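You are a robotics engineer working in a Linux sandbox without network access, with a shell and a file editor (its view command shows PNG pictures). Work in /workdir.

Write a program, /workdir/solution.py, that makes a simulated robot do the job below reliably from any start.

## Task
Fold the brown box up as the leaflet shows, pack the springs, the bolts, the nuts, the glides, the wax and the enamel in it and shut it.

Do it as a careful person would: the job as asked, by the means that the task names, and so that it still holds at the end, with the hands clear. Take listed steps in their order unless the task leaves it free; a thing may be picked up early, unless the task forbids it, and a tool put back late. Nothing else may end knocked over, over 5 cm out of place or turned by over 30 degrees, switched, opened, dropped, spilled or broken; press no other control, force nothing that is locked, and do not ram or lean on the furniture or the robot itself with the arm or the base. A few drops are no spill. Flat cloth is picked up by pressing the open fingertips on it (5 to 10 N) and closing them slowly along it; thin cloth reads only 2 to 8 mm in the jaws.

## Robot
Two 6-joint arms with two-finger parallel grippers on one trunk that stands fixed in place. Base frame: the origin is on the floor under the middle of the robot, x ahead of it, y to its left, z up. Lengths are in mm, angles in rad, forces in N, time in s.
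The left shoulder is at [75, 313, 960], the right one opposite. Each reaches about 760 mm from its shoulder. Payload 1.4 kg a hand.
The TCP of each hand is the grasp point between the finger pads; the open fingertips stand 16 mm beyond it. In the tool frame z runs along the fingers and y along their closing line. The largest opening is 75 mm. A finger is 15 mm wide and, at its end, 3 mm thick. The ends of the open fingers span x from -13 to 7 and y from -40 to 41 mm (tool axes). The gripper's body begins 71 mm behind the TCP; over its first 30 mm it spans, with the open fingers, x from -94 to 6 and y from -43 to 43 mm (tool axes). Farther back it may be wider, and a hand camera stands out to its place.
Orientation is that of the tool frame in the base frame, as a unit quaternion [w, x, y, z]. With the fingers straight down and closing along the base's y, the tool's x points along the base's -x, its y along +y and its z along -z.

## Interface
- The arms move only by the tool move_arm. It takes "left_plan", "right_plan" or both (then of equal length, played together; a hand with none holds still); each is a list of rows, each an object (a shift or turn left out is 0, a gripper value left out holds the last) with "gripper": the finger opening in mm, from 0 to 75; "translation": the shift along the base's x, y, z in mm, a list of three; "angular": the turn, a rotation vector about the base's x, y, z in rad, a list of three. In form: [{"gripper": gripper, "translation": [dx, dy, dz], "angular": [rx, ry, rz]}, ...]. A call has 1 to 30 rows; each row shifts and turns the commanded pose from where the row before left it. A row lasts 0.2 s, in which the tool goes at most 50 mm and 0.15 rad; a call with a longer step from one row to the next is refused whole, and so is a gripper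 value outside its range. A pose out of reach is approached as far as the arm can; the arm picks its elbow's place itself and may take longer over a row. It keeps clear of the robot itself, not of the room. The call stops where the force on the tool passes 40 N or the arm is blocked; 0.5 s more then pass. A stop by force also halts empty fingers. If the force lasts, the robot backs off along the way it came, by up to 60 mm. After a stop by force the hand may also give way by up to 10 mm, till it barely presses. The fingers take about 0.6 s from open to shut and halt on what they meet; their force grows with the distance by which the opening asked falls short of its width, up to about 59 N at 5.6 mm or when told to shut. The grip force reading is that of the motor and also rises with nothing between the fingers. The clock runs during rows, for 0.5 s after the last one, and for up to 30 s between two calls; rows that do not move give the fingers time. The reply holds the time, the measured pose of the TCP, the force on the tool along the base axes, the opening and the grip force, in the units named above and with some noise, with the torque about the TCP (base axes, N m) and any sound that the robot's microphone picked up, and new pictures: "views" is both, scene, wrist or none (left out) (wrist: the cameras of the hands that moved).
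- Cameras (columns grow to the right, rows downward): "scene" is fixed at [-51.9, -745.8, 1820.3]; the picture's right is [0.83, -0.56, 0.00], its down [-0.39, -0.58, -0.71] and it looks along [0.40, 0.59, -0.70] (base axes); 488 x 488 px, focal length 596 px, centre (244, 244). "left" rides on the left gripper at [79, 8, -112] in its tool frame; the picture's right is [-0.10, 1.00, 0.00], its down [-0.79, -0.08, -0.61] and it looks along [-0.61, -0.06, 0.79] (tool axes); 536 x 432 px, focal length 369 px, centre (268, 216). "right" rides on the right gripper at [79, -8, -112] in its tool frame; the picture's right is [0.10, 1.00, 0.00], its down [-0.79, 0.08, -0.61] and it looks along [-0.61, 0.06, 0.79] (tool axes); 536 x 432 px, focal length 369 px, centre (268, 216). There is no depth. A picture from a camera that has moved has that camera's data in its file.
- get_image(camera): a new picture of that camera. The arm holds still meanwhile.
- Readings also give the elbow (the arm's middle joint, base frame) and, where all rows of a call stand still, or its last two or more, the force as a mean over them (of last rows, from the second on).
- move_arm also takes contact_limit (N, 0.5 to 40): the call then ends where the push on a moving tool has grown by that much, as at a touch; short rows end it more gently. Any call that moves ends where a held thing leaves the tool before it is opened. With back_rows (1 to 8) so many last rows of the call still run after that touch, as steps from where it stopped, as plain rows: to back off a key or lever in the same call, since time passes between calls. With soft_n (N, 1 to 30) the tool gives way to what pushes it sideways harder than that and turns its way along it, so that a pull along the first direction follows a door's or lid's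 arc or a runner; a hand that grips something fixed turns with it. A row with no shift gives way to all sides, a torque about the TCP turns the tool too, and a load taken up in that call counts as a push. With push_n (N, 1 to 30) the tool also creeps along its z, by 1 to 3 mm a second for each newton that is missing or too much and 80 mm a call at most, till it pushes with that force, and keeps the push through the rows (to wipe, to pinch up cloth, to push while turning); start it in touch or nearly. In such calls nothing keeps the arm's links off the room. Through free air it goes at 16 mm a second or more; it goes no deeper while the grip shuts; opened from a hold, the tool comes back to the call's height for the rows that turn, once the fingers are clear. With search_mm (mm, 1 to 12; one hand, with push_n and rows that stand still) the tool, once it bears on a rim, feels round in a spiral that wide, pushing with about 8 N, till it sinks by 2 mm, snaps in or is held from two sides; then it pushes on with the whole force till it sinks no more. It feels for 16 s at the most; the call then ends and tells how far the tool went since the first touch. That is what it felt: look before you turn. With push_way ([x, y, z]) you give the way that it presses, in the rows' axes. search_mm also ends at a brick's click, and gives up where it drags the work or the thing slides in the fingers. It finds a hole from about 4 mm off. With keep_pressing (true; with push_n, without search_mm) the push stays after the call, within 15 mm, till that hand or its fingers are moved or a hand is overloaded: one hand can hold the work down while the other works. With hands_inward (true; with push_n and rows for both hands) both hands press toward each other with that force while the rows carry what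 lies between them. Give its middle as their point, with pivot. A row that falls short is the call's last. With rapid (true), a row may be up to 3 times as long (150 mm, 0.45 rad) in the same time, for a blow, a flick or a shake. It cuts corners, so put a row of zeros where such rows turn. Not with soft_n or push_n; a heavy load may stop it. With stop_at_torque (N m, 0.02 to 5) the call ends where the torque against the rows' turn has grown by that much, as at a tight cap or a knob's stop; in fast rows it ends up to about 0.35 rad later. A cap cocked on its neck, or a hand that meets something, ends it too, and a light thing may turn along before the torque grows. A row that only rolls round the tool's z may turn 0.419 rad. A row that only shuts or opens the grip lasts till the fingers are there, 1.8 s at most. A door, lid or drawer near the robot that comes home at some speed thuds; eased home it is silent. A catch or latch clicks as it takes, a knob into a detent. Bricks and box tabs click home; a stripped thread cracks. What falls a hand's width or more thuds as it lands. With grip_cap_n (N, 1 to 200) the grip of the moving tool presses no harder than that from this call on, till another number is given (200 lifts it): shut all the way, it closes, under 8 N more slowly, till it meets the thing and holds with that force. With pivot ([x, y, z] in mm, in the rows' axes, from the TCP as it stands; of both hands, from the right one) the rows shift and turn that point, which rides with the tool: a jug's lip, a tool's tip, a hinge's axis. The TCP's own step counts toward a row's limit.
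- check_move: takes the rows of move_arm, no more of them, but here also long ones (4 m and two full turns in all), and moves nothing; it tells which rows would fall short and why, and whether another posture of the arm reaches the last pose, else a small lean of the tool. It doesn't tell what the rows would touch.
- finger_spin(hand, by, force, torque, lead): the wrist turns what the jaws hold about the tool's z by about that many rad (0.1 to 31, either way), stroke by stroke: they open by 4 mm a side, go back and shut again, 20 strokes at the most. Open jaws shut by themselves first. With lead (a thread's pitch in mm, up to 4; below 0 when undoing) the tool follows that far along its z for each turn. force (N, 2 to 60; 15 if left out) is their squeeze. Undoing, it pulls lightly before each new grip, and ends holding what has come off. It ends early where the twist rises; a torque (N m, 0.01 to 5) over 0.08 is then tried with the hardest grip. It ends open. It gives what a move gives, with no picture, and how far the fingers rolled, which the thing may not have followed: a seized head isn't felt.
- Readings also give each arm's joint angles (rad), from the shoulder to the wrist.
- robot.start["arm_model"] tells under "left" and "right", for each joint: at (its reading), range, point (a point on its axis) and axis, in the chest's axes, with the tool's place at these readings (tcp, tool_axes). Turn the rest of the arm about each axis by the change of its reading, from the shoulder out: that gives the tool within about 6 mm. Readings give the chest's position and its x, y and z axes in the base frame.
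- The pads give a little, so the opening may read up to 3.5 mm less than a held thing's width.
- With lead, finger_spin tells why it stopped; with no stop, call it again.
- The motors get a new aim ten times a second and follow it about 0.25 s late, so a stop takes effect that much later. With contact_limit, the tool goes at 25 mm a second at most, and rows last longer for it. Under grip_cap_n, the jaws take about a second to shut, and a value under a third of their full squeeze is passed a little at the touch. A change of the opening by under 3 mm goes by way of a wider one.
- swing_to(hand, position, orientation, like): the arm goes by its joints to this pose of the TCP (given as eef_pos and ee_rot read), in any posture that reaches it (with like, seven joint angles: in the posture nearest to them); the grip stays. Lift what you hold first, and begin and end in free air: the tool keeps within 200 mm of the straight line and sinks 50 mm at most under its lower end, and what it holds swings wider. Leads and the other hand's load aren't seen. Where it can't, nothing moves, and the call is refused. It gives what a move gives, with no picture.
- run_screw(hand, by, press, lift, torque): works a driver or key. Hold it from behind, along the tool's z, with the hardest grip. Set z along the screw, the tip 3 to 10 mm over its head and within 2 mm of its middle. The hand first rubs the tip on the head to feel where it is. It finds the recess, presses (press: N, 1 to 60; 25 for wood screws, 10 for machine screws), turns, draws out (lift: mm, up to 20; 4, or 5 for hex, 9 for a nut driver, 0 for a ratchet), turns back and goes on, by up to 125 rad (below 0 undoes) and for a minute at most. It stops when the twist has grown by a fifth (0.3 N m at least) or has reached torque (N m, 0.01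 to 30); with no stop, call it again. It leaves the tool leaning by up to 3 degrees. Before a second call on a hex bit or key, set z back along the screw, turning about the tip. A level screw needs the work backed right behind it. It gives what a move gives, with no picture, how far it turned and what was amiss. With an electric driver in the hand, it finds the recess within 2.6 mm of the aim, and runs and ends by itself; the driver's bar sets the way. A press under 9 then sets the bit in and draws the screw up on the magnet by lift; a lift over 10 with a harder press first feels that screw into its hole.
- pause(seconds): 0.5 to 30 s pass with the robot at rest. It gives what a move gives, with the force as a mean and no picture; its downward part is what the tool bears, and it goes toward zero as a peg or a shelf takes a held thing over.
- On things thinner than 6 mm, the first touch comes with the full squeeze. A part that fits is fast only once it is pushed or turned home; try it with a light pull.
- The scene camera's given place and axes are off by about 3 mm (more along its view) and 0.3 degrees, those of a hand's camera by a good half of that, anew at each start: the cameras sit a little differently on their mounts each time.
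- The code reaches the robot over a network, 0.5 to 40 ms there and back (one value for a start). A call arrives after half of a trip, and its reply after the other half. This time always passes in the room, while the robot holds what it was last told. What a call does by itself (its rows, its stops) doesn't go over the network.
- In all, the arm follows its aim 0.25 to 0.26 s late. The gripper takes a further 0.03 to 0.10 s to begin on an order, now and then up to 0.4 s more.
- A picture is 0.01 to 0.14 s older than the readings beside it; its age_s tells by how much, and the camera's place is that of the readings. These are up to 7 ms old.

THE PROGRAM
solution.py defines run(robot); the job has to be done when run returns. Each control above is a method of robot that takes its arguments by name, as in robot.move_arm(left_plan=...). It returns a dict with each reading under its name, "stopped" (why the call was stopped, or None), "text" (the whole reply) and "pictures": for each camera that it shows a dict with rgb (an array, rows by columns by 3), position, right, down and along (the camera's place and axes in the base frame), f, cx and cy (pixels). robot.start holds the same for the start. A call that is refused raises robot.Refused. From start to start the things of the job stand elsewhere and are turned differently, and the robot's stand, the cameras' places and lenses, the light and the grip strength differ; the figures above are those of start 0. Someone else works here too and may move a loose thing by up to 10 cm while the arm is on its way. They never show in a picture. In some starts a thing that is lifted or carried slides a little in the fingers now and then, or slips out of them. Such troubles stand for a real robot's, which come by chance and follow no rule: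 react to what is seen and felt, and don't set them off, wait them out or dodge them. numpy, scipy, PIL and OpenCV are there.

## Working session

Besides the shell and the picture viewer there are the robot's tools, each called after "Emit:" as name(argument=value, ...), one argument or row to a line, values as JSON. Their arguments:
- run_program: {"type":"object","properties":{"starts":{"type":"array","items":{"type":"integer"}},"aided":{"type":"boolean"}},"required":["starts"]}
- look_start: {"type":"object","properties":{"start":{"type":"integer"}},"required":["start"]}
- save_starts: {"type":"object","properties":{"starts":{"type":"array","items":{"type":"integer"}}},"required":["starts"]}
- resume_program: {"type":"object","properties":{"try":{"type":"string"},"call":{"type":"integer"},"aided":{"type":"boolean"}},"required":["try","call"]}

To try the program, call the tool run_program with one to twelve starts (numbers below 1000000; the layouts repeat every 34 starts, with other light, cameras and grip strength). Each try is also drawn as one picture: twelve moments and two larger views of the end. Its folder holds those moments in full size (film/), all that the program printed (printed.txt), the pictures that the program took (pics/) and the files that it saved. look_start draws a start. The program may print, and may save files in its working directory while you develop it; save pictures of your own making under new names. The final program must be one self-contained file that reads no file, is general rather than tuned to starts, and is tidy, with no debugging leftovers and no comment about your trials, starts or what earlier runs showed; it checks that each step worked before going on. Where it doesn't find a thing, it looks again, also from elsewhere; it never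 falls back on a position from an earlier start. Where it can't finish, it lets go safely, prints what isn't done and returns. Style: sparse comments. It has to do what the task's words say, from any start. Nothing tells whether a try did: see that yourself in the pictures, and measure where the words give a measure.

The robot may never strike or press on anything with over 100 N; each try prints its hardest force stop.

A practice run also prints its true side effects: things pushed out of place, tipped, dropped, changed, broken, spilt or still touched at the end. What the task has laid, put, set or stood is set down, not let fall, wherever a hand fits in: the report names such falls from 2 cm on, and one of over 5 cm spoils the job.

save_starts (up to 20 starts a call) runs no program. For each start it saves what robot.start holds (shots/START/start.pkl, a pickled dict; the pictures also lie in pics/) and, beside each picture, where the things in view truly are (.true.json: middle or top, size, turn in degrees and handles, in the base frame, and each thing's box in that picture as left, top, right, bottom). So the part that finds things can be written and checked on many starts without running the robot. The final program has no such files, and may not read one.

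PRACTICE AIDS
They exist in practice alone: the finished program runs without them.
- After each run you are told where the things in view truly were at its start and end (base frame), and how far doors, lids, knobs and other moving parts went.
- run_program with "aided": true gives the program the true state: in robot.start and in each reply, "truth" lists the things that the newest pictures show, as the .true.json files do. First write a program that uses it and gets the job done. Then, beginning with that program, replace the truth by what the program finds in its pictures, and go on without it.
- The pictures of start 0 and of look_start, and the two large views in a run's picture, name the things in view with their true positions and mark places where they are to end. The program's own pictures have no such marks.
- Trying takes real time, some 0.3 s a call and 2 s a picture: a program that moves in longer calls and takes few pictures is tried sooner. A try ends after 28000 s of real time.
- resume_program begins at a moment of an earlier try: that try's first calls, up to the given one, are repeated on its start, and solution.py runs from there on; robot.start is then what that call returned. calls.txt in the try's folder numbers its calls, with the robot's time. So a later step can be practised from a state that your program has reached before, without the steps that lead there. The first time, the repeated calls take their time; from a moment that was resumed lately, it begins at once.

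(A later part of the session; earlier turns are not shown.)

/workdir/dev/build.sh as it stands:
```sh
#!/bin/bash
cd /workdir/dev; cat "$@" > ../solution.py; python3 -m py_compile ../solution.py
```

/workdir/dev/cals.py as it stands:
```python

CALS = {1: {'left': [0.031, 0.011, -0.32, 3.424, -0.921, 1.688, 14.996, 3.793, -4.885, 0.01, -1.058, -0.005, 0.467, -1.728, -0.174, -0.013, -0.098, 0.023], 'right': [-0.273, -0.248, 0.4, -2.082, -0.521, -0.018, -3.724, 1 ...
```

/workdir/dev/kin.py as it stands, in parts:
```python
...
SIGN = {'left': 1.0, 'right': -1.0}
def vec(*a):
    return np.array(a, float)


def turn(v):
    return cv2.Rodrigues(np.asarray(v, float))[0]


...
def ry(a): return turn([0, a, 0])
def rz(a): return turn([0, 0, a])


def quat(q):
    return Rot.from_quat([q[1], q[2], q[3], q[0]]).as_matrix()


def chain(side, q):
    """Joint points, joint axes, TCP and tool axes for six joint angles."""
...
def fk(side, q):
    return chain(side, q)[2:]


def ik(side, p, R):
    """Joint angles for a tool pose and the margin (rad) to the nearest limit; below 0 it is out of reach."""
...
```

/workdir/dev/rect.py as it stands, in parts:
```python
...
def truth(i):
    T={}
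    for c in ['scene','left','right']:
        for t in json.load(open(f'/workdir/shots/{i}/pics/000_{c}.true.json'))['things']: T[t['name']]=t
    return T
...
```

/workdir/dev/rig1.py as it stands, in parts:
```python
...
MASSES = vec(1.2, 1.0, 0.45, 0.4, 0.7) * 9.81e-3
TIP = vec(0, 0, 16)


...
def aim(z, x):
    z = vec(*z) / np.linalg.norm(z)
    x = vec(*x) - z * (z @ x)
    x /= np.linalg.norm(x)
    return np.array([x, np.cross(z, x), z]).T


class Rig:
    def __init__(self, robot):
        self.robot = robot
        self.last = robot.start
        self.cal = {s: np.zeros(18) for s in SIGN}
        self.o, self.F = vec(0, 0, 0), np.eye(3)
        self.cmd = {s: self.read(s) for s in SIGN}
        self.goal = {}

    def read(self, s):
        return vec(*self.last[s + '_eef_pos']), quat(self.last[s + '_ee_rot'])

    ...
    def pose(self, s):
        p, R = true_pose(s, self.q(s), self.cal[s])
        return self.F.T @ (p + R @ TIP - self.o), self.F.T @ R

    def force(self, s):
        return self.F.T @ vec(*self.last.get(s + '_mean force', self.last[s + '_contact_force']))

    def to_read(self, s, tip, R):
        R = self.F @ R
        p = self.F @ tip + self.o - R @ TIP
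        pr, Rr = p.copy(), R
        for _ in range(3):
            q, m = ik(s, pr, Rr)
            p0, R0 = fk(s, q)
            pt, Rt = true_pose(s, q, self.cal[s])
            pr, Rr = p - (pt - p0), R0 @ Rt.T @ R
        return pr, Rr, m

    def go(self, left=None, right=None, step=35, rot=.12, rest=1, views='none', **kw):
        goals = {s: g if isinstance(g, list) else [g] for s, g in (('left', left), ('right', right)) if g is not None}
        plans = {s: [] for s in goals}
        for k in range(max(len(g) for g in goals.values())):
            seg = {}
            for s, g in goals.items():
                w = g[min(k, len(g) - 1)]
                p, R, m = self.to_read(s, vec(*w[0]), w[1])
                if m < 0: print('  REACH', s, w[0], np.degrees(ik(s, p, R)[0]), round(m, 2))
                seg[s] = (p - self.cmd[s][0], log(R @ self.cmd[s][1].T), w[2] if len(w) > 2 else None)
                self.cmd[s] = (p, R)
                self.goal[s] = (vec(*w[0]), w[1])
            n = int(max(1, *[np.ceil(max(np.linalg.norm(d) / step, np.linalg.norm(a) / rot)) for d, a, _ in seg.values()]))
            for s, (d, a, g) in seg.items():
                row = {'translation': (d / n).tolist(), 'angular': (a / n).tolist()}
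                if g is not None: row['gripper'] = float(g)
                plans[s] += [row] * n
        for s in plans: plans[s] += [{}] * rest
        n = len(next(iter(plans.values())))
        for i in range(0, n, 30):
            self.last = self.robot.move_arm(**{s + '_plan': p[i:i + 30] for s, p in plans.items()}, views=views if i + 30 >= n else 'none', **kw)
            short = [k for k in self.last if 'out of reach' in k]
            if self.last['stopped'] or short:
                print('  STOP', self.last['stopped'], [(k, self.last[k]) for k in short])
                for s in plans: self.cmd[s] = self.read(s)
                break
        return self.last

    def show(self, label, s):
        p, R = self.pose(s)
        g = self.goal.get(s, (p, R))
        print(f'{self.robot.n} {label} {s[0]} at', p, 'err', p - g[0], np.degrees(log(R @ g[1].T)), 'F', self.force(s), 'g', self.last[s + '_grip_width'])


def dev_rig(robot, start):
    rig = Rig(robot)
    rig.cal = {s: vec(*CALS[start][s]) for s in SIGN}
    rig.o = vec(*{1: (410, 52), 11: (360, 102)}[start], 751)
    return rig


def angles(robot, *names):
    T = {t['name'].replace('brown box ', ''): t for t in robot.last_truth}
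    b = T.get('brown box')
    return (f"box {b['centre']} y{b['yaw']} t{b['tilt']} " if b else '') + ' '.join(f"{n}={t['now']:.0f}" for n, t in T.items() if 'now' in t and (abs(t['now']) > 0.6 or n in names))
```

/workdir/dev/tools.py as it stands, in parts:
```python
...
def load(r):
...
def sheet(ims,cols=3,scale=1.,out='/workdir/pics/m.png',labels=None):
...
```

Emit:
run_program(
  starts=[1],
  aided=true,
)

```text
start 1: the program ran to its end; ended at 44 s after 24 calls; force stops 0; side effects: spares box is still touched; picture: runs/007_start1/film.png
truly, at the start (base frame, mm): brown box middle [410.0, 52.0, 752.0], turned -180.0 degrees; springs middle [481.0, 409.0, 758.0], turned 53.0 degrees; brown box inside top [410.0, 50.0, 754.0], turned -180.0 degrees; bolts middle [496.0, 303.0, 761.0], turned -168.0 degrees; nuts middle [306.0, 376.0, 760.0], turned -105.0 degrees; glides middle [439.0, -501.0, 750.0], turned 39.0 degrees; wax middle [327.0, -497.0, 749.0], turned 58.0 degrees; enamel middle [229.0, -350.0, 756.0], turned 42.0 degrees; brown box right side middle [282.0, 52.0, 752.0], turned to 0.0 degrees (shut 90.0, open 0.0); brown box right front ear middle [282.0, 174.0, 752.0], turned to -0.0 degrees (shut 90.0, open 0.0); brown box right back ear middle [282.0, -71.0, 752.0], turned to 0.0 degrees (shut 90.0, open 0.0); brown box front wall middle [410.0, 175.0, 752.0], turned to -0.0 degrees (shut 90.0, open 0.0); brown box lid flap middle [410.0, -303.0, 752.0], turned to 0.0 degrees (shut 90.0, open 0.0); brown box wall top middle [410.0, 205.0, 752.0], turned to 0.0 degrees (shut 90.0, open 0.0); brown box inner wall middle [410.0, 234.0, 752.0], turned to 0.0 degrees (shut 90.0, open 0.0); packing board middle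 [410.0, -30.0, 745.0], turned -90.0 degrees
truly, at the end (base frame, mm): brown box middle [417.0, 64.0, 752.0], turned -180.0 degrees; springs middle [481.0, 409.0, 758.0], turned 53.0 degrees; brown box inside top [417.0, 62.0, 754.0], turned -180.0 degrees; bolts middle [496.0, 303.0, 761.0], turned -168.0 degrees; glides middle [439.0, -501.0, 750.0], turned 39.0 degrees; wax middle [327.0, -497.0, 749.0], turned 58.0 degrees; packing board middle [410.0, -30.0, 745.0], turned -90.0 degrees; brown box inner wall middle [416.0, 246.0, 753.0], turned to 0.0 degrees (shut 90.0, open 0.0); brown box wall top middle [416.0, 217.0, 752.0], turned to -0.0 degrees (shut 90.0, open 0.0); brown box back wall middle [417.0, -59.0, 752.0], turned to 0.1 degrees (shut 90.0, open 0.0); brown box front wall middle [417.0, 187.0, 752.0], turned to -0.0 degrees (shut 90.0, open 0.0); brown box right back ear middle [289.0, -59.0, 753.0], turned to 0.1 degrees (shut 90.0, open 0.0); brown box right front ear middle [289.0, 186.0, 753.0], turned to 0.0 degrees (shut 90.0, open 0.0); brown box left back ear middle [545.0, -58.0, 753.0], turned to 0.2 degrees (shut 90.0, open 0.0); brown box left front ear middle [545.0, 187.0, 753.0], turned to 0.0 degrees (shut 90.0, open 0.0); brown box right side middle [289.0, 64.0, 753.0], turned to 0.2 degrees (shut 90.0, open 0.0)
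truly, parts that move: brown box right side turns from 90 (shut) to 0 (open) degrees: 0 at the start, 0 to 0.2 on the way, 0.2 at the end; brown box right front ear turns from 90 (shut) to 0 (open) degrees: -0 at the start, -0 to -0 on the way, 0 at the end; brown box right back ear turns from 90 (shut) to 0 (open) degrees: 0 at the start, 0 to 0.1 on the way, 0.1 at the end; brown box front wall turns from 90 (shut) to 0 (open) degrees: -0 at the start, -0 to 0.1 on the way, -0 at the end; brown box lid flap turns from 90 (shut) to 0 (open) degrees: 0 at the start, 0 to 0 on the way, 0 at the end; brown box wall top turns from 90 (shut) to 0 (open) degrees: 0 at the start, 0 to 0 on the way, -0 at the end; brown box inner wall turns from 90 (shut) to 0 (open) degrees: 0 at the start, 0 to 0 on the way, 0 at the end; brown box back wall turns from 90 (shut) to 0 (open) degrees: -0 at the start, -0 to 0.1 on the way, 0.1 at the end
3 down l at [-132.1   53.2    2.8] err [-0.9  3.2  3.2] [0.8 0.1 0.5] F [-1.5  2.1 18. ] g 59.8
3 down r at [  2.8 -64.    5.7] err [ 2.8  6.  11.7] [ 1.8 -0.6  0.3] F [-3.4 -6.4 18.1] g 0.1
4 in l at [-130.2   54.     2.8] err [-6.   4.   3.2] [0.9 1.1 0.8] F [-3.6  2.1 19.9] g 60.0
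    box [415.0, 61.0, 752.0] y-180.0 t0 
5 in l at [-129.5   54.6    2.3] err [-9.2  4.6  2.7] [0.7 2.  1.1] F [-4.5  1.4 18.2] g 60.2
    box [415.0, 61.0, 752.0] y-180.0 t0 
6 in l at [-130.    55.5    1.4] err [-13.8   5.5   1.8] [0.8 3.3 1.2] F [-5.   1.4 20.6] g 59.9
    box [415.0, 61.0, 752.0] y-180.0 t0 
7 arc l at [-118.9   51.5    4.7] err [-3.8  1.5 -2.5] [0.1 0.8 0.3] F [-0.  -0.5 -1.7] g 60.0
    box [415.0, 61.0, 752.0] y-180.0 t0 
8 arc l at [-114.5   49.5   12.4] err [-1.3 -0.5 -2.2] [-0.4  0.4  0.3] F [-0.2 -0.2 -1.9] g 60.0
    box [416.0, 62.0, 752.0] y-180.0 t0 
9 arc l at [-111.    49.5   19.7] err [-1.1 -0.5 -1.9] [-0.4  0.3  0.4] F [-0.1 -0.5 -2.3] g 60.0
    box [416.0, 62.0, 752.0] y-180.0 t0 
10 arc l at [-102.2   49.6   28.8] err [ 0.7 -0.4 -1.9] [-0.2  0.2  0.2] F [-0.2 -0.5 -2.3] g 60.0
    box [416.0, 62.0, 752.0] y-180.0 t0 
11 arc l at [-93.7  51.1  35.6] err [ 0.2  1.1 -2.1] [-0.   0.2  0.3] F [-0.3 -0.5 -1.8] g 60.0
    box [416.0, 62.0, 752.0] y-180.0 t0 
12 arc l at [-81.9  49.7  42.5] err [ 1.3 -0.3  0.4] [-0.2 -0.3  0.4] F [-2.8  1.8  0.7] g 60.0
    box [416.0, 62.0, 752.0] y-180.0 t0 
13 arc l at [-70.3  49.3  44.6] err [ 1.5 -0.7  1. ] [-0.2 -0.4  0.5] F [-2.4  1.7  0.4] g 60.0
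    box [416.0, 63.0, 752.0] y-180.0 t0 
    box [416.0, 63.0, 752.0] y-180.0 t0 
18 down l at [ -1.4 210.8   2.4] err [-1.4 -5.2  7.4] [-2.   0.9  0.4] F [-1.6  0.   5.9] g 0.0
19 in l at [ -3.9 198.6   2.7] err [-3.9 -6.4  7.7] [-2.6  1.7  0.6] F [2.6 2.4 3.7] g 0.0
    box [417.0, 64.0, 752.0] y-180.0 t0 
20 in l at [ -4.  193.6   3.1] err [-4.  -6.4  8.1] [-2.6  1.9  0.6] F [2.8 2.2 3.9] g 0.0
    box [417.0, 64.0, 752.0] y-180.0 t0 
21 in l at [ -4.2 189.1   2.7] err [-4.2 -5.9  7.7] [-2.6  1.9  0.5] F [2.4 2.1 4.1] g 0.0
    box [417.0, 64.0, 752.0] y-180.0 t0 
22 in l at [ -3.9 178.5   2.9] err [-3.9 -6.5  7.9] [-2.5  1.8  0.4] F [1.9 2.2 3.6] g 0.0
    box [417.0, 64.0, 752.0] y-180.0 t0 
23 in l at [ -4.3 165.6   2.5] err [-4.3 -4.4  7.5] [-2.3  1.6  0.1] F [2.4 4.5 4.3] g 0.0
    box [417.0, 64.0, 752.0] y-180.0 t0 
    box [417.0, 64.0, 752.0] y-180.0 t0
```

```bash
cd /workdir; head -14 runs/007*/printed.txt | cut -c1-200; cd dev; cat > v.py <<'E'
from tools import *
run,cam,cols,scale=sys.argv[1],sys.argv[2],int(sys.argv[3]),float(sys.argv[4])
L=load(run);want=[int(a) for a in sys.argv[5:]]
S=[(f'{n}{c[0]}',p['rgb']) for n,_,_,o in L[1:] for c,p in o.get('pictures',{}).items() if c[0] in cam and (not want or n in want)]
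print([l for l,_ in S]);sheet([i for _,i in S],cols,scale,labels=[l for l,_ in S])
E
python3 v.py 007 l 5 .6
```

```text
3 down l at [-132.1   53.2    2.8] err [-0.9  3.2  3.2] [0.8 0.1 0.5] F [-1.5  2.1 18. ] g 59.8
3 down r at [  2.8 -64.    5.7] err [ 2.8  6.  11.7] [ 1.8 -0.6  0.3] F [-3.4 -6.4 18.1] g 0.1
4 in l at [-130.2   54.     2.8] err [-6.   4.   3.2] [0.9 1.1 0.8] F [-3.6  2.1 19.9] g 60.0
    box [415.0, 61.0, 752.0] y-180.0 t0 
5 in l at [-129.5   54.6    2.3] err [-9.2  4.6  2.7] [0.7 2.  1.1] F [-4.5  1.4 18.2] g 60.2
    box [415.0, 61.0, 752.0] y-180.0 t0 
6 in l at [-130.    55.5    1.4] err [-13.8   5.5   1.8] [0.8 3.3 1.2] F [-5.   1.4 20.6] g 59.9
    box [415.0, 61.0, 752.0] y-180.0 t0 
7 arc l at [-118.9   51.5    4.7] err [-3.8  1.5 -2.5] [0.1 0.8 0.3] F [-0.  -0.5 -1.7] g 60.0
    box [415.0, 61.0, 752.0] y-180.0 t0 
8 arc l at [-114.5   49.5   12.4] err [-1.3 -0.5 -2.2] [-0.4  0.4  0.3] F [-0.2 -0.2 -1.9] g 60.0
    box [416.0, 62.0, 752.0] y-180.0 t0 
9 arc l at [-111.    49.5   19.7] err [-1.1 -0.5 -1.9] [-0.4  0.3  0.4] F [-0.1 -0.5 -2.3] g 60.0
    box [416.0, 62.0, 752.0] y-180.0 t0 
['3l', '4l', '5l', '6l', '7l', '8l', '9l', '10l', '11l', '12l', '13l', '14l', '19l', '20l', '21l', '22l', '23l', '24l']
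```

View /workdir/pics/m.png

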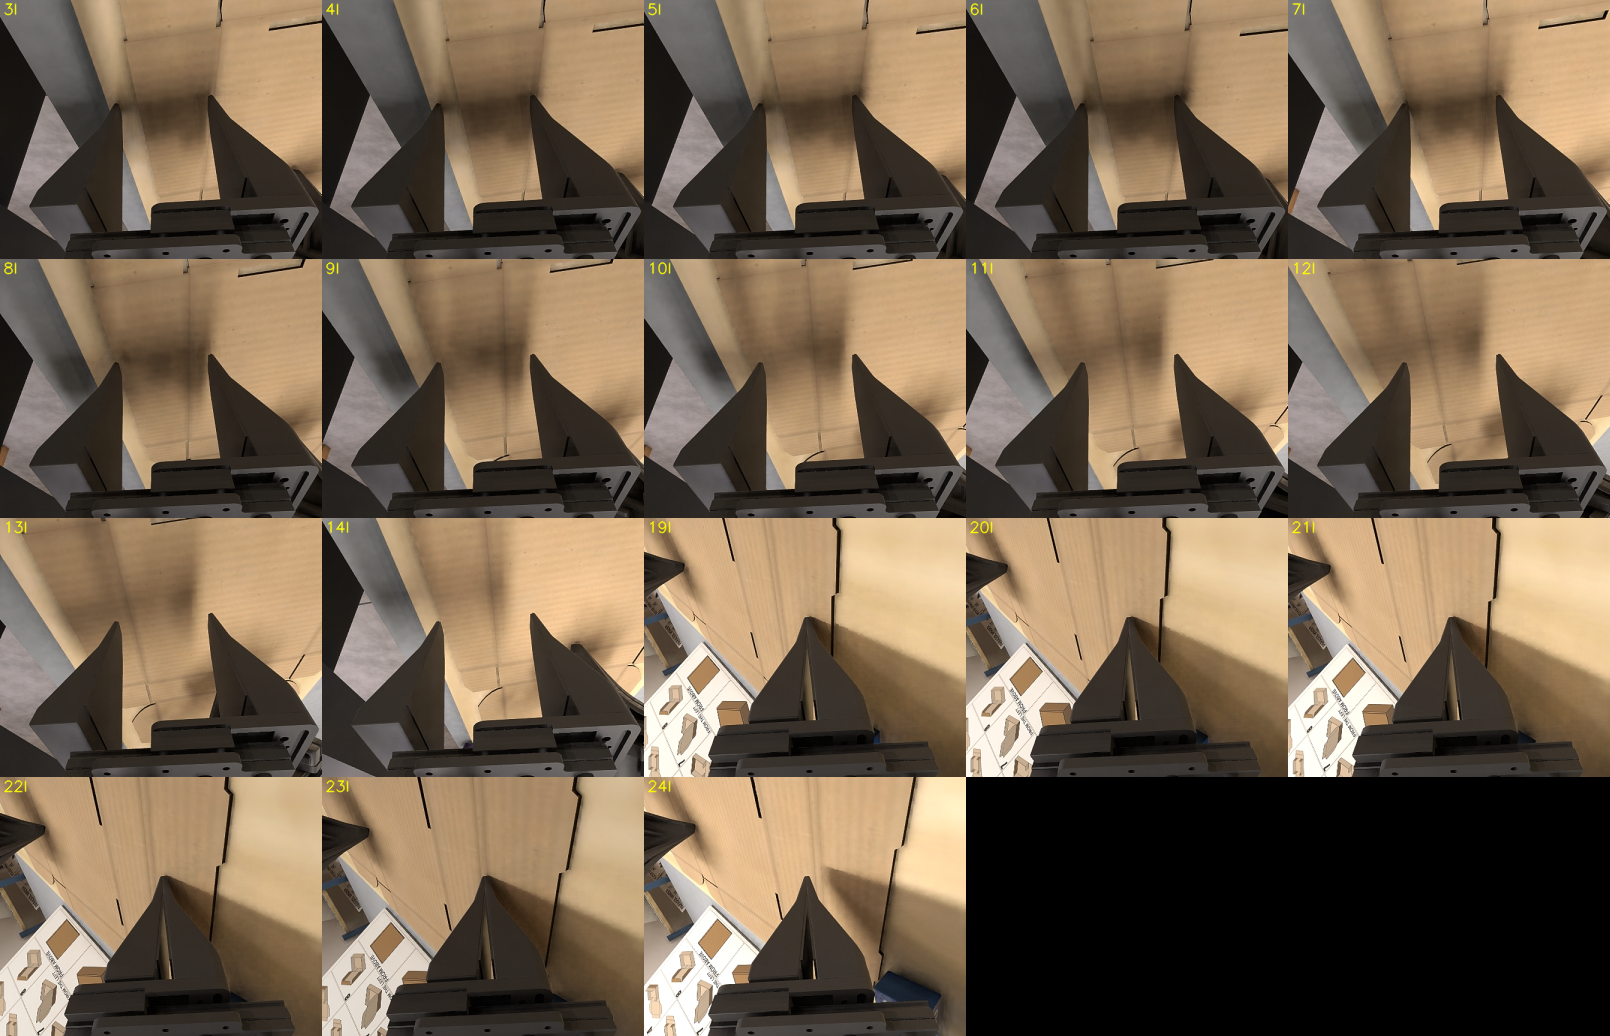

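```bash
cd /workdir/dev; cat > t5.py <<'E'
from tools import *
from kin import *
np.set_printoptions(precision=2)
X={s:[] for s in SIGN}
for run in ('005','007'):
    L=load(run);s0=L[0][3];cmd={s:(vec(*s0[s+'_eef_pos']),quat(s0[s+'_ee_rot'])) for s in SIGN}
    for n,name,kw,o in L[1:]:
        if name!='move_arm': continue
        for s in SIGN:
            for r in kw.get(s+'_plan',[]):
                cmd[s]=(cmd[s][0]+r.get('translation',0),turn(r.get('angular',[0,0,0]))@cmd[s][1])
            if s+'_plan' not in kw: continue
            q=np.delete(o[s+'_joint angles'],2);qc=ik(s,*cmd[s])[0];pts,ax,p,R=chain(s,q)
            F=vec(*o.get(s+'_mean force',o[s+'_contact_force']));M=vec(*o[s+'_moment'])
            tau=np.array([ax[j]@(np.cross((p-pts[j])/1000,F)+M) for j in range(6)])
            X[s].append(np.r_[q-qc,tau,F,n])
for s in SIGN:
    A=np.array(X[s]);print(s,len(A))
    for j in range(6):
        k,b=np.polyfit(A[:,j],A[:,6+j],1);print(j,'k %.1f b %.2f res %.2f  tau range %.2f %.2f'%(k,b,np.std(A[:,6+j]-k*A[:,j]-b),A[:,6+j].min(),A[:,6+j].max()))
for r in np.array(X['left'])[[10,12,14,15,16,17,18,19,20,34,35,36,37,38,39,50,51]]: print(np.degrees(r[:6]),r[6:12],r[12:15])
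E
python3 t5.py
```

```text
left 57
0 k 35.3 b -0.02 res 0.35  tau range -1.68 0.71
1 k 171.8 b -0.17 res 1.41  tau range -9.57 0.65
2 k 194.6 b -0.01 res 0.90  tau range -5.40 1.53
3 k 8.9 b -0.04 res 0.48  tau range -0.79 1.22
4 k 7.6 b -0.01 res 0.10  tau range -0.50 0.28
5 k 5.6 b 0.01 res 0.06  tau range -0.14 0.27
right 12
0 k 98.6 b -0.18 res 0.39  tau range -1.27 0.41
1 k 230.6 b 0.78 res 0.99  tau range -6.45 0.26
2 k 52.5 b 0.05 res 0.80  tau range -2.16 1.03
3 k 17.3 b 0.18 res 0.25  tau range -0.16 0.69
4 k 8.6 b -0.18 res 0.15  tau range -0.46 0.09
5 k 8.6 b 0.09 res 0.07  tau range -0.12 0.23
[-0.07 -0.64 -0.11  0.74 -0.26  0.42] [-0.07 -0.42 -0.13  0.17  0.    0.05] [-0.19  0.04  1.73]
[-0.07 -0.58 -0.22  0.66 -0.26  0.42] [ 0.03 -0.34 -0.16  0.1  -0.02  0.01] [ 0.1  -0.11  1.32]
[-0.06 -0.55 -0.27  0.62 -0.26  0.42] [ 0.01 -0.42 -0.09  0.19 -0.01  0.01] [-0.27 -0.12  1.8 ]
[-0.06 -0.95 -0.27  1.14 -0.26  0.42] [ 0.08 -3.1  -2.16 -0.1  -0.02  0.05] [2.1  0.   9.23]
[-0.12 -1.3  -0.38  1.59 -0.15  0.42] [ 0.11 -5.02 -2.92  0.35  0.09  0.03] [ 1.66 -0.12 16.26]
[-0.12 -1.68 -0.77  2.92 -0.15  0.42] [ 0.25 -7.96 -4.08  0.91 -0.02  0.05] [ 0.91 -0.76 26.51]
[-0.06 -1.95 -0.68  3.73 -0.15  0.42] [ 0.23 -9.57 -5.4   0.71  0.06  0.07] [ 2.99 -0.35 30.95]
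[-0.06 -0.65 -0.31  0.93 -0.26  0.42] [ 0.18 -2.67 -2.02 -0.22 -0.05  0.05] [ 2.37 -0.24  7.6 ]
[-0.07 -0.29  0.01  0.09 -0.26  0.42] [ 0.06  0.03 -0.81 -0.71 -0.    0.02] [ 2.55  0.24 -1.85]
[ 0.06  0.07 -0.03  0.25  0.57  0.68] [-0.05 -0.18 -0.14  0.    0.04  0.03] [0.06 0.01 0.76]
[ 0.01 -0.63 -0.26  1.54  0.56  0.4 ] [-0.08 -3.97 -1.85  0.54  0.06  0.02] [-1.5   2.08 18.03]
[ 0.22 -0.82 -0.12  2.3  -0.01  1.05] [ 0.24 -4.19 -1.52  0.92 -0.18  0.22] [-3.6   2.12 19.88]
[ 0.08 -0.87 -0.01  2.71 -0.8   1.35] [ 0.58 -3.77 -1.18  0.99 -0.39  0.25] [-4.47  1.42 18.25]
[ 0.09 -0.68 -0.12  3.58 -1.59  1.64] [ 0.71 -4.22 -1.28  1.22 -0.5   0.27] [-4.99  1.42 20.64]
[-0.02  0.25  0.34  0.01 -0.52  0.38] [ 0.09  0.47  0.24  0.03 -0.17  0.06] [-0.03 -0.45 -1.67]
[ 0.07 -0.08 -0.38  1.78 -1.76  0.02] [ 0.03 -1.51 -0.04  0.77 -0.5   0.18] [-1.6   0.01  5.87]
[-0.02  0.25 -0.4   2.35 -2.3   0.08] [-0.89 -1.75 -1.49 -0.3  -0.27  0.  ] [2.57 2.41 3.68]
```

```bash
cd /workdir/dev; python3 - <<'E'
s=open('rig1.py').read()
s=s.replace("TIP = vec(0, 0, 16)","TIP = vec(0, 0, 16)\nSTIFF = vec(200, 240, 280, 18, 16, 10)")
s=s.replace("""    def to_read(self, s, tip, R):
        R = self.F @ R
        p = self.F @ tip + self.o - R @ TIP
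""","""    def to_read(self, s, tip, R, force=None):
        R = self.F @ R
        p = self.F @ (tip + self.bias[s]) + self.o - R @ TIP
""")
s=s.replace("""        return pr, Rr, m
""","""        if force is not None:
            pts, axes, _, _ = chain(s, q)
            tau = (np.cross(p + R @ TIP - pts, self.F @ force) * axes).sum(1) / 1000
            p1, R1 = fk(s, q + tau / STIFF)
            pr, Rr = pr + p1 - p0, R1 @ R0.T @ Rr
        return pr, Rr, m
""")
s=s.replace("self.to_read(s, vec(*w[0]), w[1])","self.to_read(s, vec(*w[0]), w[1], vec(*w[3]) if len(w) > 3 else None)")
s=s.replace("        self.goal = {}\n","        self.goal = {}\n        self.bias = {s: np.zeros(3) for s in SIGN}\n")
s=s.replace("    def show(","""    def settle(self, n=3, tol=.8, **goals):
        for _ in range(n):
            err = {s: self.goal[s][0] - self.pose(s)[0] for s in goals}
            todo = {s: goals[s] for s, e in err.items() if abs(e).max() > tol}
            if not todo: break
            for s in todo: self.bias[s] = np.clip(self.bias[s] + err[s] * .9, -8, 8)
            self.go(**todo, rest=1)

    def show(""")
s+='''

def box_frame(rig):
    b = rig.robot.truth['brown box']
    e = [rig.robot.truth[n] for n in ('lid flap', 'lid') if n in rig.robot.truth]
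    rig.o = vec(*b['centre'][:2], 751)
    rig.F = rz(np.radians(b['yaw'] + 180))
'''
open('rig1.py','w').write(s)
E
cat > exp1.py <<'E'


def fin(p, R, g, side=1):
    return (vec(*p) - R[:, 1] * side * g / 2, R, g)


def run(robot):
    rig = dev_rig(robot, 1)
    Rh = aim((.15, .3, -.9), (-.7, -.7, 0))
    Rl = ry(-.15) @ aim((0, -.1, -1), (0, 1, 0))
    sd = 1 if Rl[0, 1] < 0 else -1
    rig.go(left=fin((-163, 60, 100), aim((0, 0, -1), (-1, 1, 0)), 60, sd), right=((0, -70, 100), Rh, 0))
    g = dict(left=fin((-160, 60, 5), Rl, 60, sd), right=((0, -80, 8), Rh, 0))
    rig.go(**g); rig.settle(**g)
    rig.go(right=[((0, -80, 3), Rh, 0), ((0, -80, 3), Rh, 0, (0, 0, -14))], step=2, rest=2)
    rig.show('down', 'right')
    rig.go(left=fin((-160, 60, 0), Rl, 60, sd) + ((0, 0, -3),), step=2, rest=2, views='both')
    rig.show('down', 'left'); print('   ', angles(robot))
    for f in (3, 6):
        rig.go(left=fin((-154.7, 60, 0), Rl, 60, sd) + ((f, 0, -2),), step=3, rest=2, views='wrist'); rig.show('in', 'left'); print('   ', angles(robot))
    for a in (10, 20, 30, 45, 60, 75, 90):
        r = 53; c, s = np.cos(np.radians(a)), np.sin(np.radians(a))
        rig.go(left=fin((-101.6 - r * c, 60, -2 + r * s - a / 12), Rl, 60, sd) + ((4 * c, 0, 0),), step=4, rest=2, views='wrist'); rig.show('arc', 'left'); print('   ', angles(robot))
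    rig.go(left=fin((-140, 60, 60), Rl, 60, sd), step=8, rest=3, views='both'); print('   ', angles(robot))
    rig.go(left=((-80, 150, 100), Rl, 0))
    box_frame(rig)
    Rc = aim((0, -1, -1), (-1, 0, 0))
    rig.go(left=((0, 220, 60), aim((0, -.5, -1), (-1, .5, 0)), 0))
    g = dict(left=((0, 216, 5), Rc, 0)); rig.go(**g); rig.settle(**g)
    rig.go(left=((0, 216, 0), Rc, 0, (0, 0, -5)), step=3, rest=2); rig.show('down', 'left')
    for y in (206, 202, 195, 185, 170):
        rig.go(left=((0, y, 0), Rc, 0, (0, -3, -5)), step=3, rest=2, views='wrist'); rig.show('in', 'left'); print('   ', angles(robot))
    rig.go(left=((0, 170, 20), Rc), step=5, rest=2, views='both'); print('   ', angles(robot))
E
./build.sh kin.py cals.py rig1.py exp1.py harness.py
```

```text
(no output)
```

Emit:
run_program(
  starts=[1],
  aided=true,
)

```text
start 1: the program ran to its end; ended at 51 s after 27 calls; force stops 0; side effects: spares box is still touched; picture: runs/008_start1/film.png
truly, at the start (base frame, mm): brown box middle [410.0, 52.0, 752.0], turned -180.0 degrees; springs middle [481.0, 409.0, 758.0], turned 53.0 degrees; brown box inside top [410.0, 50.0, 754.0], turned -180.0 degrees; bolts middle [496.0, 303.0, 761.0], turned -168.0 degrees; nuts middle [306.0, 376.0, 760.0], turned -105.0 degrees; glides middle [439.0, -501.0, 750.0], turned 39.0 degrees; wax middle [327.0, -497.0, 749.0], turned 58.0 degrees; enamel middle [229.0, -350.0, 756.0], turned 42.0 degrees; brown box right side middle [282.0, 52.0, 752.0], turned to 0.0 degrees (shut 90.0, open 0.0); brown box right front ear middle [282.0, 174.0, 752.0], turned to -0.0 degrees (shut 90.0, open 0.0); brown box right back ear middle [282.0, -71.0, 752.0], turned to 0.0 degrees (shut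 90.0, open 0.0); brown box front wall middle [410.0, 175.0, 752.0], turned to -0.0 degrees (shut 90.0, open 0.0); brown box lid flap middle [410.0, -303.0, 752.0], turned to 0.0 degrees (shut 90.0, open 0.0); brown box wall top middle [410.0, 205.0, 752.0], turned to 0.0 degrees (shut 90.0, open 0.0); brown box inner wall middle [410.0, 234.0, 752.0], turned to 0.0 degrees (shut 90.0, open 0.0); packing board middle [410.0, -30.0, 745.0], turned -90.0 degrees
truly, at the end (base frame, mm): brown box middle [412.0, 32.0, 752.0], turned -180.0 degrees; springs middle [481.0, 409.0, 758.0], turned 53.0 degrees; brown box inside top [412.0, 31.0, 754.0], turned -180.0 degrees; bolts middle [496.0, 303.0, 761.0], turned -168.0 degrees; glides middle [439.0, -501.0, 750.0], turned 39.0 degrees; wax middle [327.0, -497.0, 749.0], turned 58.0 degrees; brown box inner wall middle [411.0, 215.0, 753.0], turned to 0.1 degrees (shut 90.0, open 0.0); packing board middle [410.0, -30.0, 745.0], turned -90.0 degrees; brown box back wall middle [412.0, -91.0, 752.0], turned to 0.1 degrees (shut 90.0, open 0.0); brown box wall top middle [411.0, 185.0, 752.0], turned to -0.0 degrees (shut 90.0, open 0.0); brown box front wall middle [411.0, 156.0, 752.0], turned to -0.0 degrees (shut 90.0, open 0.0); brown box right back ear middle [284.0, -91.0, 753.0], turned to 0.1 degrees (shut 90.0, open 0.0); brown box left back ear middle [540.0, -90.0, 753.0], turned to 0.1 degrees (shut 90.0, open 0.0); brown box right side middle [284.0, 32.0, 753.0], turned to 1.4 degrees (shut 90.0, open 0.0); brown box left front ear middle [539.0, 155.0, 753.0], turned to 0.0 degrees (shut 90.0, open 0.0); brown box right front ear middle [283.0, 154.0, 753.0], turned to -0.0 degrees (shut 90.0, open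 0.0)
truly, parts that move: brown box right side turns from 90 (shut) to 0 (open) degrees: 0 at the start, 0 to 1.5 on the way, 1.4 at the end; brown box right front ear turns from 90 (shut) to 0 (open) degrees: -0 at the start, -0 to -0 on the way, -0 at the end; brown box right back ear turns from 90 (shut) to 0 (open) degrees: 0 at the start, 0 to 0.1 on the way, 0.1 at the end; brown box front wall turns from 90 (shut) to 0 (open) degrees: -0 at the start, -0 to -0 on the way, -0 at the end; brown box lid flap turns from 90 (shut) to 0 (open) degrees: 0 at the start, 0 to 0 on the way, 0 at the end; brown box wall top turns from 90 (shut) to 0 (open) degrees: 0 at the start, 0 to 0 on the way, -0 at the end; brown box inner wall turns from 90 (shut) to 0 (open) degrees: 0 at the start, 0 to 0.3 on the way, 0.1 at the end; brown box back wall turns from 90 (shut) to 0 (open) degrees: -0 at the start, -0 to 0.1 on the way, 0.1 at the end
6 down r at [ -2.2 -80.9   2.1] err [-2.2 -0.9 -0.9] [-0.6  0.4 -0.5] F [-0.9 -2.4 26.3] g 0.1
7 down l at [-131.9   60.5    4.1] err [-1.6  0.5 -0.4] [0.2 0.7 0.2] F [-1.1  1.5  5.8] g 59.7
    box [410.0, 52.0, 752.0] y-180.0 t0 
8 in l at [-122.1   59.9    5.2] err [ 3.  -0.1  0.7] [ 0.1 -0.2 -0. ] F [-3.4  1.3  2.1] g 60.1
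    box [410.0, 52.0, 752.0] y-180.0 t0 
9 in l at [-121.3   60.4    5.2] err [3.7 0.4 0.8] [ 0.2 -0.2 -0.2] F [-4.9 -0.5  2. ] g 60.5
    box [410.0, 52.0, 752.0] y180.0 t0 
10 arc l at [-112.9   57.    11.8] err [11.3 -3.   1. ] [-0.5 -2.1 -0.4] F [-1.5 -0.3 -2.7] g 60.1
    box [411.0, 52.0, 752.0] y180.0 t0 right side=2
11 arc l at [-108.1   55.2   20.5] err [13.6 -4.8  1.5] [-0.7 -2.7 -0.7] F [ 0.1 -0.3 -2.5] g 60.1
    box [411.0, 52.0, 752.0] y180.0 t0 right side=2
12 arc l at [-104.4   54.7   27.7] err [13.4 -5.3  1.3] [-0.8 -2.8 -0.6] F [-0.2  0.  -1.9] g 60.1
    box [411.0, 52.0, 752.0] y180.0 t0 right side=2
13 arc l at [-97.3  57.6  37.4] err [12.1 -2.4  1.2] [-0.3 -2.5 -0. ] F [-0.1 -0.2 -2.2] g 60.1
    box [411.0, 53.0, 752.0] y180.0 t0 right side=1
14 arc l at [-88.9  58.4  44.6] err [ 9.6 -1.6  1.3] [-0.1 -2.2  0. ] F [-1.7  1.2 -0.3] g 60.1
    box [411.0, 53.0, 752.0] y180.0 t0 right side=1
15 arc l at [-78.7  58.2  48.6] err [ 7.  -1.8  1.2] [-0.3 -1.7 -0. ] F [-2.7  1.9  0.4] g 60.1
    box [411.0, 53.0, 752.0] y180.0 t0 right side=1
16 arc l at [-69.5  58.8  48.7] err [ 2.4 -1.2  0.7] [-0.2 -0.7  0.3] F [-2.7  1.7  0.2] g 60.1
    box [411.0, 53.0, 752.0] y180.0 t0 right side=1
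    box [411.0, 53.0, 752.0] y180.0 t0 right side=1
21 down l at [  2.3 215.9  -0.4] err [ 2.3 -0.1 -0.4] [ 0.1 -0.3 -0.3] F [-1.7  1.4  8.7] g 0.0
22 in l at [  0.7 206.3   0.1] err [0.7 0.3 0.1] [-0.3  0.2 -0.2] F [2.6 9.8 8.4] g 0.0
    box [411.0, 53.0, 752.0] y-180.0 t0 right side=1
23 in l at [  0.3 205.5  -0.5] err [ 0.3  3.5 -0.5] [ 0.5  0.3 -0.4] F [ 0.8 12.8 12.1] g 0.0
    box [411.0, 53.0, 752.0] y-180.0 t0 right side=1
24 in l at [  0.7 203.7  -0.7] err [ 0.7  8.7 -0.7] [ 2.  -0.  -0.7] F [ 1.6 18.6 16.1] g 0.0
    box [411.0, 53.0, 752.0] y-180.0 t0 right side=1
25 in l at [ -2.6 194.9  -1. ] err [-2.6  9.9 -1. ] [ 2.4  0.7 -0.9] F [ 1.1 19.3 16.6] g 0.0
    box [411.0, 44.0, 752.0] y-180.0 t0 right side=1
26 in l at [ -3.8 182.1  -1.2] err [-3.8 12.1 -1.2] [ 2.7  1.1 -1. ] F [ 1.1 21.4 18.6] g 0.0
    box [412.0, 32.0, 752.0] y-180.0 t0 right side=1
    box [412.0, 32.0, 752.0] y-180.0 t0 right side=1
```

```bash
cd /workdir/dev; cat > exp1.py <<'E'


def fin(p, R, g, side=1):
    return (vec(*p) - R[:, 1] * side * g / 2, R, g)


def run(robot):
    rig = dev_rig(robot, 1)
    Rh = aim((.15, .3, -.9), (-.7, -.7, 0))
    Rl = ry(-.09) @ aim((0, -.0, -1), (0, 1, 0))
    sd = 1 if Rl[0, 1] < 0 else -1
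    G = 72
    rig.go(left=fin((-163, 60, 100), aim((0, 0, -1), (-1, 1, 0)), G, sd), right=((0, -70, 100), Rh, 0))
    g = dict(left=fin((-160, 60, 5), Rl, G, sd), right=((-20, -70, 8), Rh, 0))
    rig.go(**g); rig.settle(**g)
    rig.go(right=[((-20, -70, 3), Rh, 0), ((-20, -70, 3), Rh, 0, (0, 0, -14))], step=2, rest=2)
    for N in (9, 9, 12):
        rig.go(left=[fin((-160, 60, 5), Rl, G, sd), fin((-160, 60, 0), Rl, G, sd) + ((0, 0, -1),)], step=4, rest=1)
        rig.go(left=fin((-154.7, 60, 0), Rl, G, sd) + ((N, 0, -1),), step=3, rest=2, views='wrist'); rig.show('in', 'left'); print('   ', angles(robot))
        for z in (2, 4, 6, 8, 10, 13, 16):
            rig.go(left=fin((-154.7, 60, z), Rl, G, sd) + ((N, 0, 0),), step=1, rest=2, views='wrist' if N == 9 else 'none'); rig.show('up', 'left'); print('   ', angles(robot))
            if rig.pose('left')[0][0] > -108: break
        rig.go(left=fin((-162, 60, 20), Rl, G, sd), step=8, rest=2, views='wrist'); print('  off ', angles(robot))
E
./build.sh kin.py cals.py rig1.py exp1.py harness.py
```

```text
(no output)
```

Emit:
run_program(
  starts=[1],
  aided=true,
)

```text
start 1: the program ran to its end; ended at 46 s after 22 calls; force stops 0; side effects: spares box is still touched; picture: runs/009_start1/film.png
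truly, at the start (base frame, mm): brown box middle [410.0, 52.0, 752.0], turned -180.0 degrees; springs middle [481.0, 409.0, 758.0], turned 53.0 degrees; brown box inside top [410.0, 50.0, 754.0], turned -180.0 degrees; bolts middle [496.0, 303.0, 761.0], turned -168.0 degrees; nuts middle [306.0, 376.0, 760.0], turned -105.0 degrees; glides middle [439.0, -501.0, 750.0], turned 39.0 degrees; wax middle [327.0, -497.0, 749.0], turned 58.0 degrees; enamel middle [229.0, -350.0, 756.0], turned 42.0 degrees; brown box right side middle [282.0, 52.0, 752.0], turned to 0.0 degrees (shut 90.0, open 0.0); brown box right front ear middle [282.0, 174.0, 752.0], turned to -0.0 degrees (shut 90.0, open 0.0); brown box right back ear middle [282.0, -71.0, 752.0], turned to 0.0 degrees (shut 90.0, open 0.0); brown box front wall middle [410.0, 175.0, 752.0], turned to -0.0 degrees (shut 90.0, open 0.0); brown box lid flap middle [410.0, -303.0, 752.0], turned to 0.0 degrees (shut 90.0, open 0.0); brown box wall top middle [410.0, 205.0, 752.0], turned to 0.0 degrees (shut 90.0, open 0.0); brown box inner wall middle [410.0, 234.0, 752.0], turned to 0.0 degrees (shut 90.0, open 0.0); packing board middle [410.0, -30.0, 745.0], turned -90.0 degrees
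truly, at the end (base frame, mm): brown box middle [418.0, 54.0, 752.0], turned 177.0 degrees; springs middle [481.0, 409.0, 758.0], turned 53.0 degrees; brown box inside top [418.0, 52.0, 754.0], turned 177.0 degrees; bolts middle [496.0, 303.0, 761.0], turned -168.0 degrees; nuts middle [306.0, 376.0, 760.0], turned -105.0 degrees; glides middle [439.0, -501.0, 750.0], turned 39.0 degrees; wax middle [327.0, -497.0, 749.0], turned 58.0 degrees; packing board middle [410.0, -30.0, 745.0], turned -90.0 degrees; brown box back wall middle [413.0, -69.0, 753.0], turned to 0.2 degrees (shut 90.0, open 0.0); brown box right side middle [290.0, 59.0, 753.0], turned to 0.7 degrees (shut 90.0, open 0.0); brown box right front ear middle [296.0, 182.0, 753.0], turned to -0.0 degrees (shut 90.0, open 0.0); brown box right back ear middle [285.0, -63.0, 753.0], turned to 0.1 degrees (shut 90.0, open 0.0); brown box front wall middle [424.0, 177.0, 753.0], turned to -0.0 degrees (shut 90.0, open 0.0); brown box left back ear middle [541.0, -74.0, 753.0], turned to 0.1 degrees (shut 90.0, open 0.0); brown box lid middle [408.0, -187.0, 753.0], turned to -0.2 degrees (shut 90.0, open 0.0); brown box wall top middle [425.0, 207.0, 753.0], turned to -0.0 degrees (shut 90.0, open 0.0)
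truly, parts that move: brown box right side turns from 90 (shut) to 0 (open) degrees: 0 at the start, 0 to 5.9 on the way, 0.7 at the end; brown box right front ear turns from 90 (shut) to 0 (open) degrees: -0 at the start, -0 to -0 on the way, -0 at the end; brown box right back ear turns from 90 (shut) to 0 (open) degrees: 0 at the start, 0 to 0.1 on the way, 0.1 at the end; brown box front wall turns from 90 (shut) to 0 (open) degrees: -0 at the start, -0 to -0 on the way, -0 at the end; brown box lid flap turns from 90 (shut) to 0 (open) degrees: 0 at the start, 0 to 0 on the way, 0 at the end; brown box wall top turns from 90 (shut) to 0 (open) degrees: 0 at the start, 0 to 0 on the way, -0 at the end; brown box inner wall turns from 90 (shut) to 0 (open) degrees: 0 at the start, 0 to 0 on the way, 0 at the end; brown box back wall turns from 90 (shut) to 0 (open) degrees: -0 at the start, -0 to 0.2 on the way, 0.2 at the end
8 in l at [-112.3   61.2    3.9] err [6.6 1.2 0.7] [-0.2 -0.6 -0.7] F [-8.1  1.9  0.5] g 72.4
    box [412.0, 52.0, 752.0] y179.0 t0 
9 up l at [-111.4   61.7    5.2] err [7.5 1.7 0. ] [-0.2 -0.7 -1.1] F [-3.2 -2.  -2.7] g 72.3
    box [413.0, 53.0, 752.0] y179.0 t0 right side=1
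10 up l at [-110.2   61.5    6.3] err [ 8.6  1.5 -1. ] [-0.  -0.9 -1.1] F [-5.7  1.4 -3.4] g 72.3
    box [413.0, 53.0, 752.0] y179.0 t0 right side=2
11 up l at [-109.8   61.9    8.8] err [ 9.1  1.9 -0.5] [ 0.1 -1.  -1.2] F [-4.6  0.1 -3.7] g 72.3
    box [414.0, 53.0, 752.0] y179.0 t0 right side=4
12 up l at [-109.1   62.7   10.3] err [ 9.8  2.7 -0.9] [ 0.3 -1.3 -1.2] F [-4.8  1.3 -4.4] g 72.3
    box [414.0, 53.0, 752.0] y179.0 t0 right side=6
13 up l at [-90.2  54.4  16.3] err [28.7 -5.6  3. ] [-0.9 -5.8 -1.9] F [ 0.3 -1.  -1.7] g 72.0
    box [414.0, 53.0, 752.0] y179.0 t0 right side=1
  off  box [414.0, 53.0, 752.0] y179.0 t0 right side=1
16 in l at [-108.6   59.3    5.1] err [10.3 -0.7  1.8] [-0.4 -1.6 -0.8] F [-7.7  1.8  0.8] g 72.3
    box [415.0, 53.0, 752.0] y179.0 t0 
17 up l at [-107.1   59.1    6. ] err [11.8 -0.9  0.7] [-0.5 -1.7 -0.8] F [-6.3  0.1 -2.3] g 72.3
    box [416.0, 53.0, 752.0] y178.0 t0 right side=1
  off  box [416.0, 53.0, 752.0] y178.0 t0 right side=2
20 in l at [-104.7   60.     5.6] err [14.2 -0.   2.4] [-0.2 -2.3 -1.6] F [-7.3  2.   0.9] g 72.4
    box [418.0, 54.0, 752.0] y178.0 t0 right side=1
21 up l at [-103.9   60.     6.3] err [14.9  0.   1.1] [-0.1 -2.5 -1.7] F [-4.8 -0.7 -2.7] g 72.4
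    box [418.0, 54.0, 752.0] y178.0 t0 right side=2
  off  box [418.0, 54.0, 752.0] y177.0 t0 right side=1
```

```bash
cd /workdir/dev; cat > exp1.py <<'E'


def fin(p, R, g, side=1):
    return (vec(*p) - R[:, 1] * side * g / 2, R, g)


def run(robot):
    rig = dev_rig(robot, 1)
    Rh = aim((.25, .4, -.9), (-.7, -.7, 0))
    Rl = ry(-.09) @ aim((0, -.0, -1), (0, 1, 0))
    sd = 1 if Rl[0, 1] < 0 else -1
    G = 72; Y = 30
    rig.go(left=fin((-163, Y, 100), aim((0, 0, -1), (-1, 1, 0)), G, sd), right=((60, -70, 100), Rh, 0))
    g = dict(left=fin((-160, Y, 5), Rl, G, sd), right=((70, 10, 8), Rh, 0))
    rig.go(**g); rig.settle(**g)
    rig.go(right=[((70, 10, 3), Rh, 0), ((70, 10, 3), Rh, 0, (0, 0, -16))], step=2, rest=2); rig.show('hold', 'right')
    N = 13
    rig.go(left=[fin((-160, Y, 0), Rl, G, sd) + ((0, 0, -2),)], step=4, rest=1)
    rig.go(left=fin((-154.7, Y, 0), Rl, G, sd) + ((N, 0, -2),), step=3, rest=2, views='wrist'); rig.show('in', 'left'); print('   ', angles(robot))
    for a, N in ((5, 13), (10, 13), (15, 10), (22, 7), (30, 5), (45, 4), (60, 3)):
        r = 53; c, s = np.cos(np.radians(a)), np.sin(np.radians(a))
        rig.go(left=fin((-101.6 - r * c, Y, -1 + r * s - a / 8), Rl, G, sd) + ((N, 0, 0),), step=3, rest=1, views='wrist'); rig.show('arc', 'left'); print('   ', angles(robot))
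        if rig.force('left')[0] > -1: break
    rig.go(left=fin((-162, Y, 40), Rl, G, sd), step=8, rest=2, views='both'); print('  off ', angles(robot))
E
./build.sh kin.py cals.py rig1.py exp1.py harness.py
```

```text
(no output)
```

Emit:
run_program(
  starts=[1],
  aided=true,
)

```text
start 1: the program ran to its end; ended at 26 s after 12 calls; force stops 0; side effects: spares box is still touched; picture: runs/010_start1/film.png
truly, at the start (base frame, mm): brown box middle [410.0, 52.0, 752.0], turned -180.0 degrees; springs middle [481.0, 409.0, 758.0], turned 53.0 degrees; brown box inside top [410.0, 50.0, 754.0], turned -180.0 degrees; bolts middle [496.0, 303.0, 761.0], turned -168.0 degrees; nuts middle [306.0, 376.0, 760.0], turned -105.0 degrees; glides middle [439.0, -501.0, 750.0], turned 39.0 degrees; wax middle [327.0, -497.0, 749.0], turned 58.0 degrees; enamel middle [229.0, -350.0, 756.0], turned 42.0 degrees; brown box right side middle [282.0, 52.0, 752.0], turned to 0.0 degrees (shut 90.0, open 0.0); brown box right front ear middle [282.0, 174.0, 752.0], turned to -0.0 degrees (shut 90.0, open 0.0); brown box right back ear middle [282.0, -71.0, 752.0], turned to 0.0 degrees (shut 90.0, open 0.0); brown box front wall middle [410.0, 175.0, 752.0], turned to -0.0 degrees (shut 90.0, open 0.0); brown box lid flap middle [410.0, -303.0, 752.0], turned to 0.0 degrees (shut 90.0, open 0.0); brown box wall top middle [410.0, 205.0, 752.0], turned to 0.0 degrees (shut 90.0, open 0.0); brown box inner wall middle [410.0, 234.0, 752.0], turned to 0.0 degrees (shut 90.0, open 0.0); packing board middle [410.0, -30.0, 745.0], turned -90.0 degrees
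truly, at the end (base frame, mm): brown box middle [416.0, 54.0, 752.0], turned 180.0 degrees; springs middle [481.0, 409.0, 758.0], turned 53.0 degrees; brown box inside top [416.0, 53.0, 754.0], turned 180.0 degrees; bolts middle [496.0, 303.0, 761.0], turned -168.0 degrees; nuts middle [306.0, 376.0, 760.0], turned -105.0 degrees; glides middle [439.0, -501.0, 750.0], turned 39.0 degrees; wax middle [327.0, -497.0, 749.0], turned 58.0 degrees; brown box right side middle [287.0, 55.0, 753.0], turned to 0.1 degrees (shut 90.0, open 0.0); brown box left side middle [544.0, 54.0, 752.0], turned to 0.1 degrees (shut 90.0, open 0.0); brown box right front ear middle [289.0, 178.0, 753.0], turned to -0.0 degrees (shut 90.0, open 0.0); packing board middle [410.0, -30.0, 745.0], turned -90.0 degrees; brown box left front ear middle [545.0, 176.0, 753.0], turned to 0.0 degrees (shut 90.0, open 0.0); brown box front wall middle [417.0, 178.0, 752.0], turned to 0.0 degrees (shut 90.0, open 0.0); brown box back wall middle [415.0, -69.0, 752.0], turned to 0.1 degrees (shut 90.0, open 0.0); brown box right back ear middle [287.0, -67.0, 753.0], turned to 0.0 degrees (shut 90.0, open 0.0); brown box wall top middle [417.0, 208.0, 753.0], turned to -0.0 degrees (shut 90.0, open 0.0)
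truly, parts that move: brown box right side turns from 90 (shut) to 0 (open) degrees: 0 at the start, 0 to 8.7 on the way, 0.1 at the end; brown box right front ear turns from 90 (shut) to 0 (open) degrees: -0 at the start, -0 to -0 on the way, -0 at the end; brown box right back ear turns from 90 (shut) to 0 (open) degrees: 0 at the start, 0 to 0 on the way, 0 at the end; brown box front wall turns from 90 (shut) to 0 (open) degrees: -0 at the start, -0 to -0 on the way, 0 at the end; brown box lid flap turns from 90 (shut) to 0 (open) degrees: 0 at the start, 0 to 0 on the way, 0 at the end; brown box wall top turns from 90 (shut) to 0 (open) degrees: 0 at the start, 0 to 0 on the way, -0 at the end; brown box inner wall turns from 90 (shut) to 0 (open) degrees: 0 at the start, 0 to 0 on the way, 0 at the end; brown box back wall turns from 90 (shut) to 0 (open) degrees: -0 at the start, -0 to 0.1 on the way, 0.1 at the end
5 hold r at [66.3  6.9 -1.1] err [-3.7 -3.1 -4.1] [-0.6  1.1  0.2] F [-2.7 -4.5 27.1] g 0.1
7 in l at [-111.5   32.8    4.6] err [7.4 2.8 1.4] [ 0.2 -0.8 -1.2] F [-11.    3.5   0.5] g 72.8
    box [412.0, 53.0, 752.0] y180.0 t0 
8 arc l at [-109.3   32.8    6.5] err [9.2 2.8 0.3] [ 0.2 -0.8 -1.2] F [-9.7  1.8 -2. ] g 72.8
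    box [414.0, 54.0, 752.0] y180.0 t0 right side=2
9 arc l at [-107.6   33.3   10.2] err [10.4  3.3  0.1] [ 0.3 -1.1 -1.5] F [-3.9 -2.4 -3.2] g 72.8
    box [415.0, 54.0, 752.0] y180.0 t0 right side=6
10 arc l at [-108.    32.7   13.1] err [ 8.9  2.7 -0.9] [ 0.5 -1.  -1.6] F [-5.2 -0.4 -4.9] g 72.5
    box [416.0, 54.0, 752.0] y180.0 t0 right side=9
11 arc l at [-90.8  25.3  21.4] err [24.1 -4.7  2. ] [-0.8 -5.1 -1.7] F [ 0.5 -1.2 -2.4] g 72.1
    box [416.0, 54.0, 752.0] y180.0 t0 
  off  box [416.0, 54.0, 752.0] y180.0 t0
```

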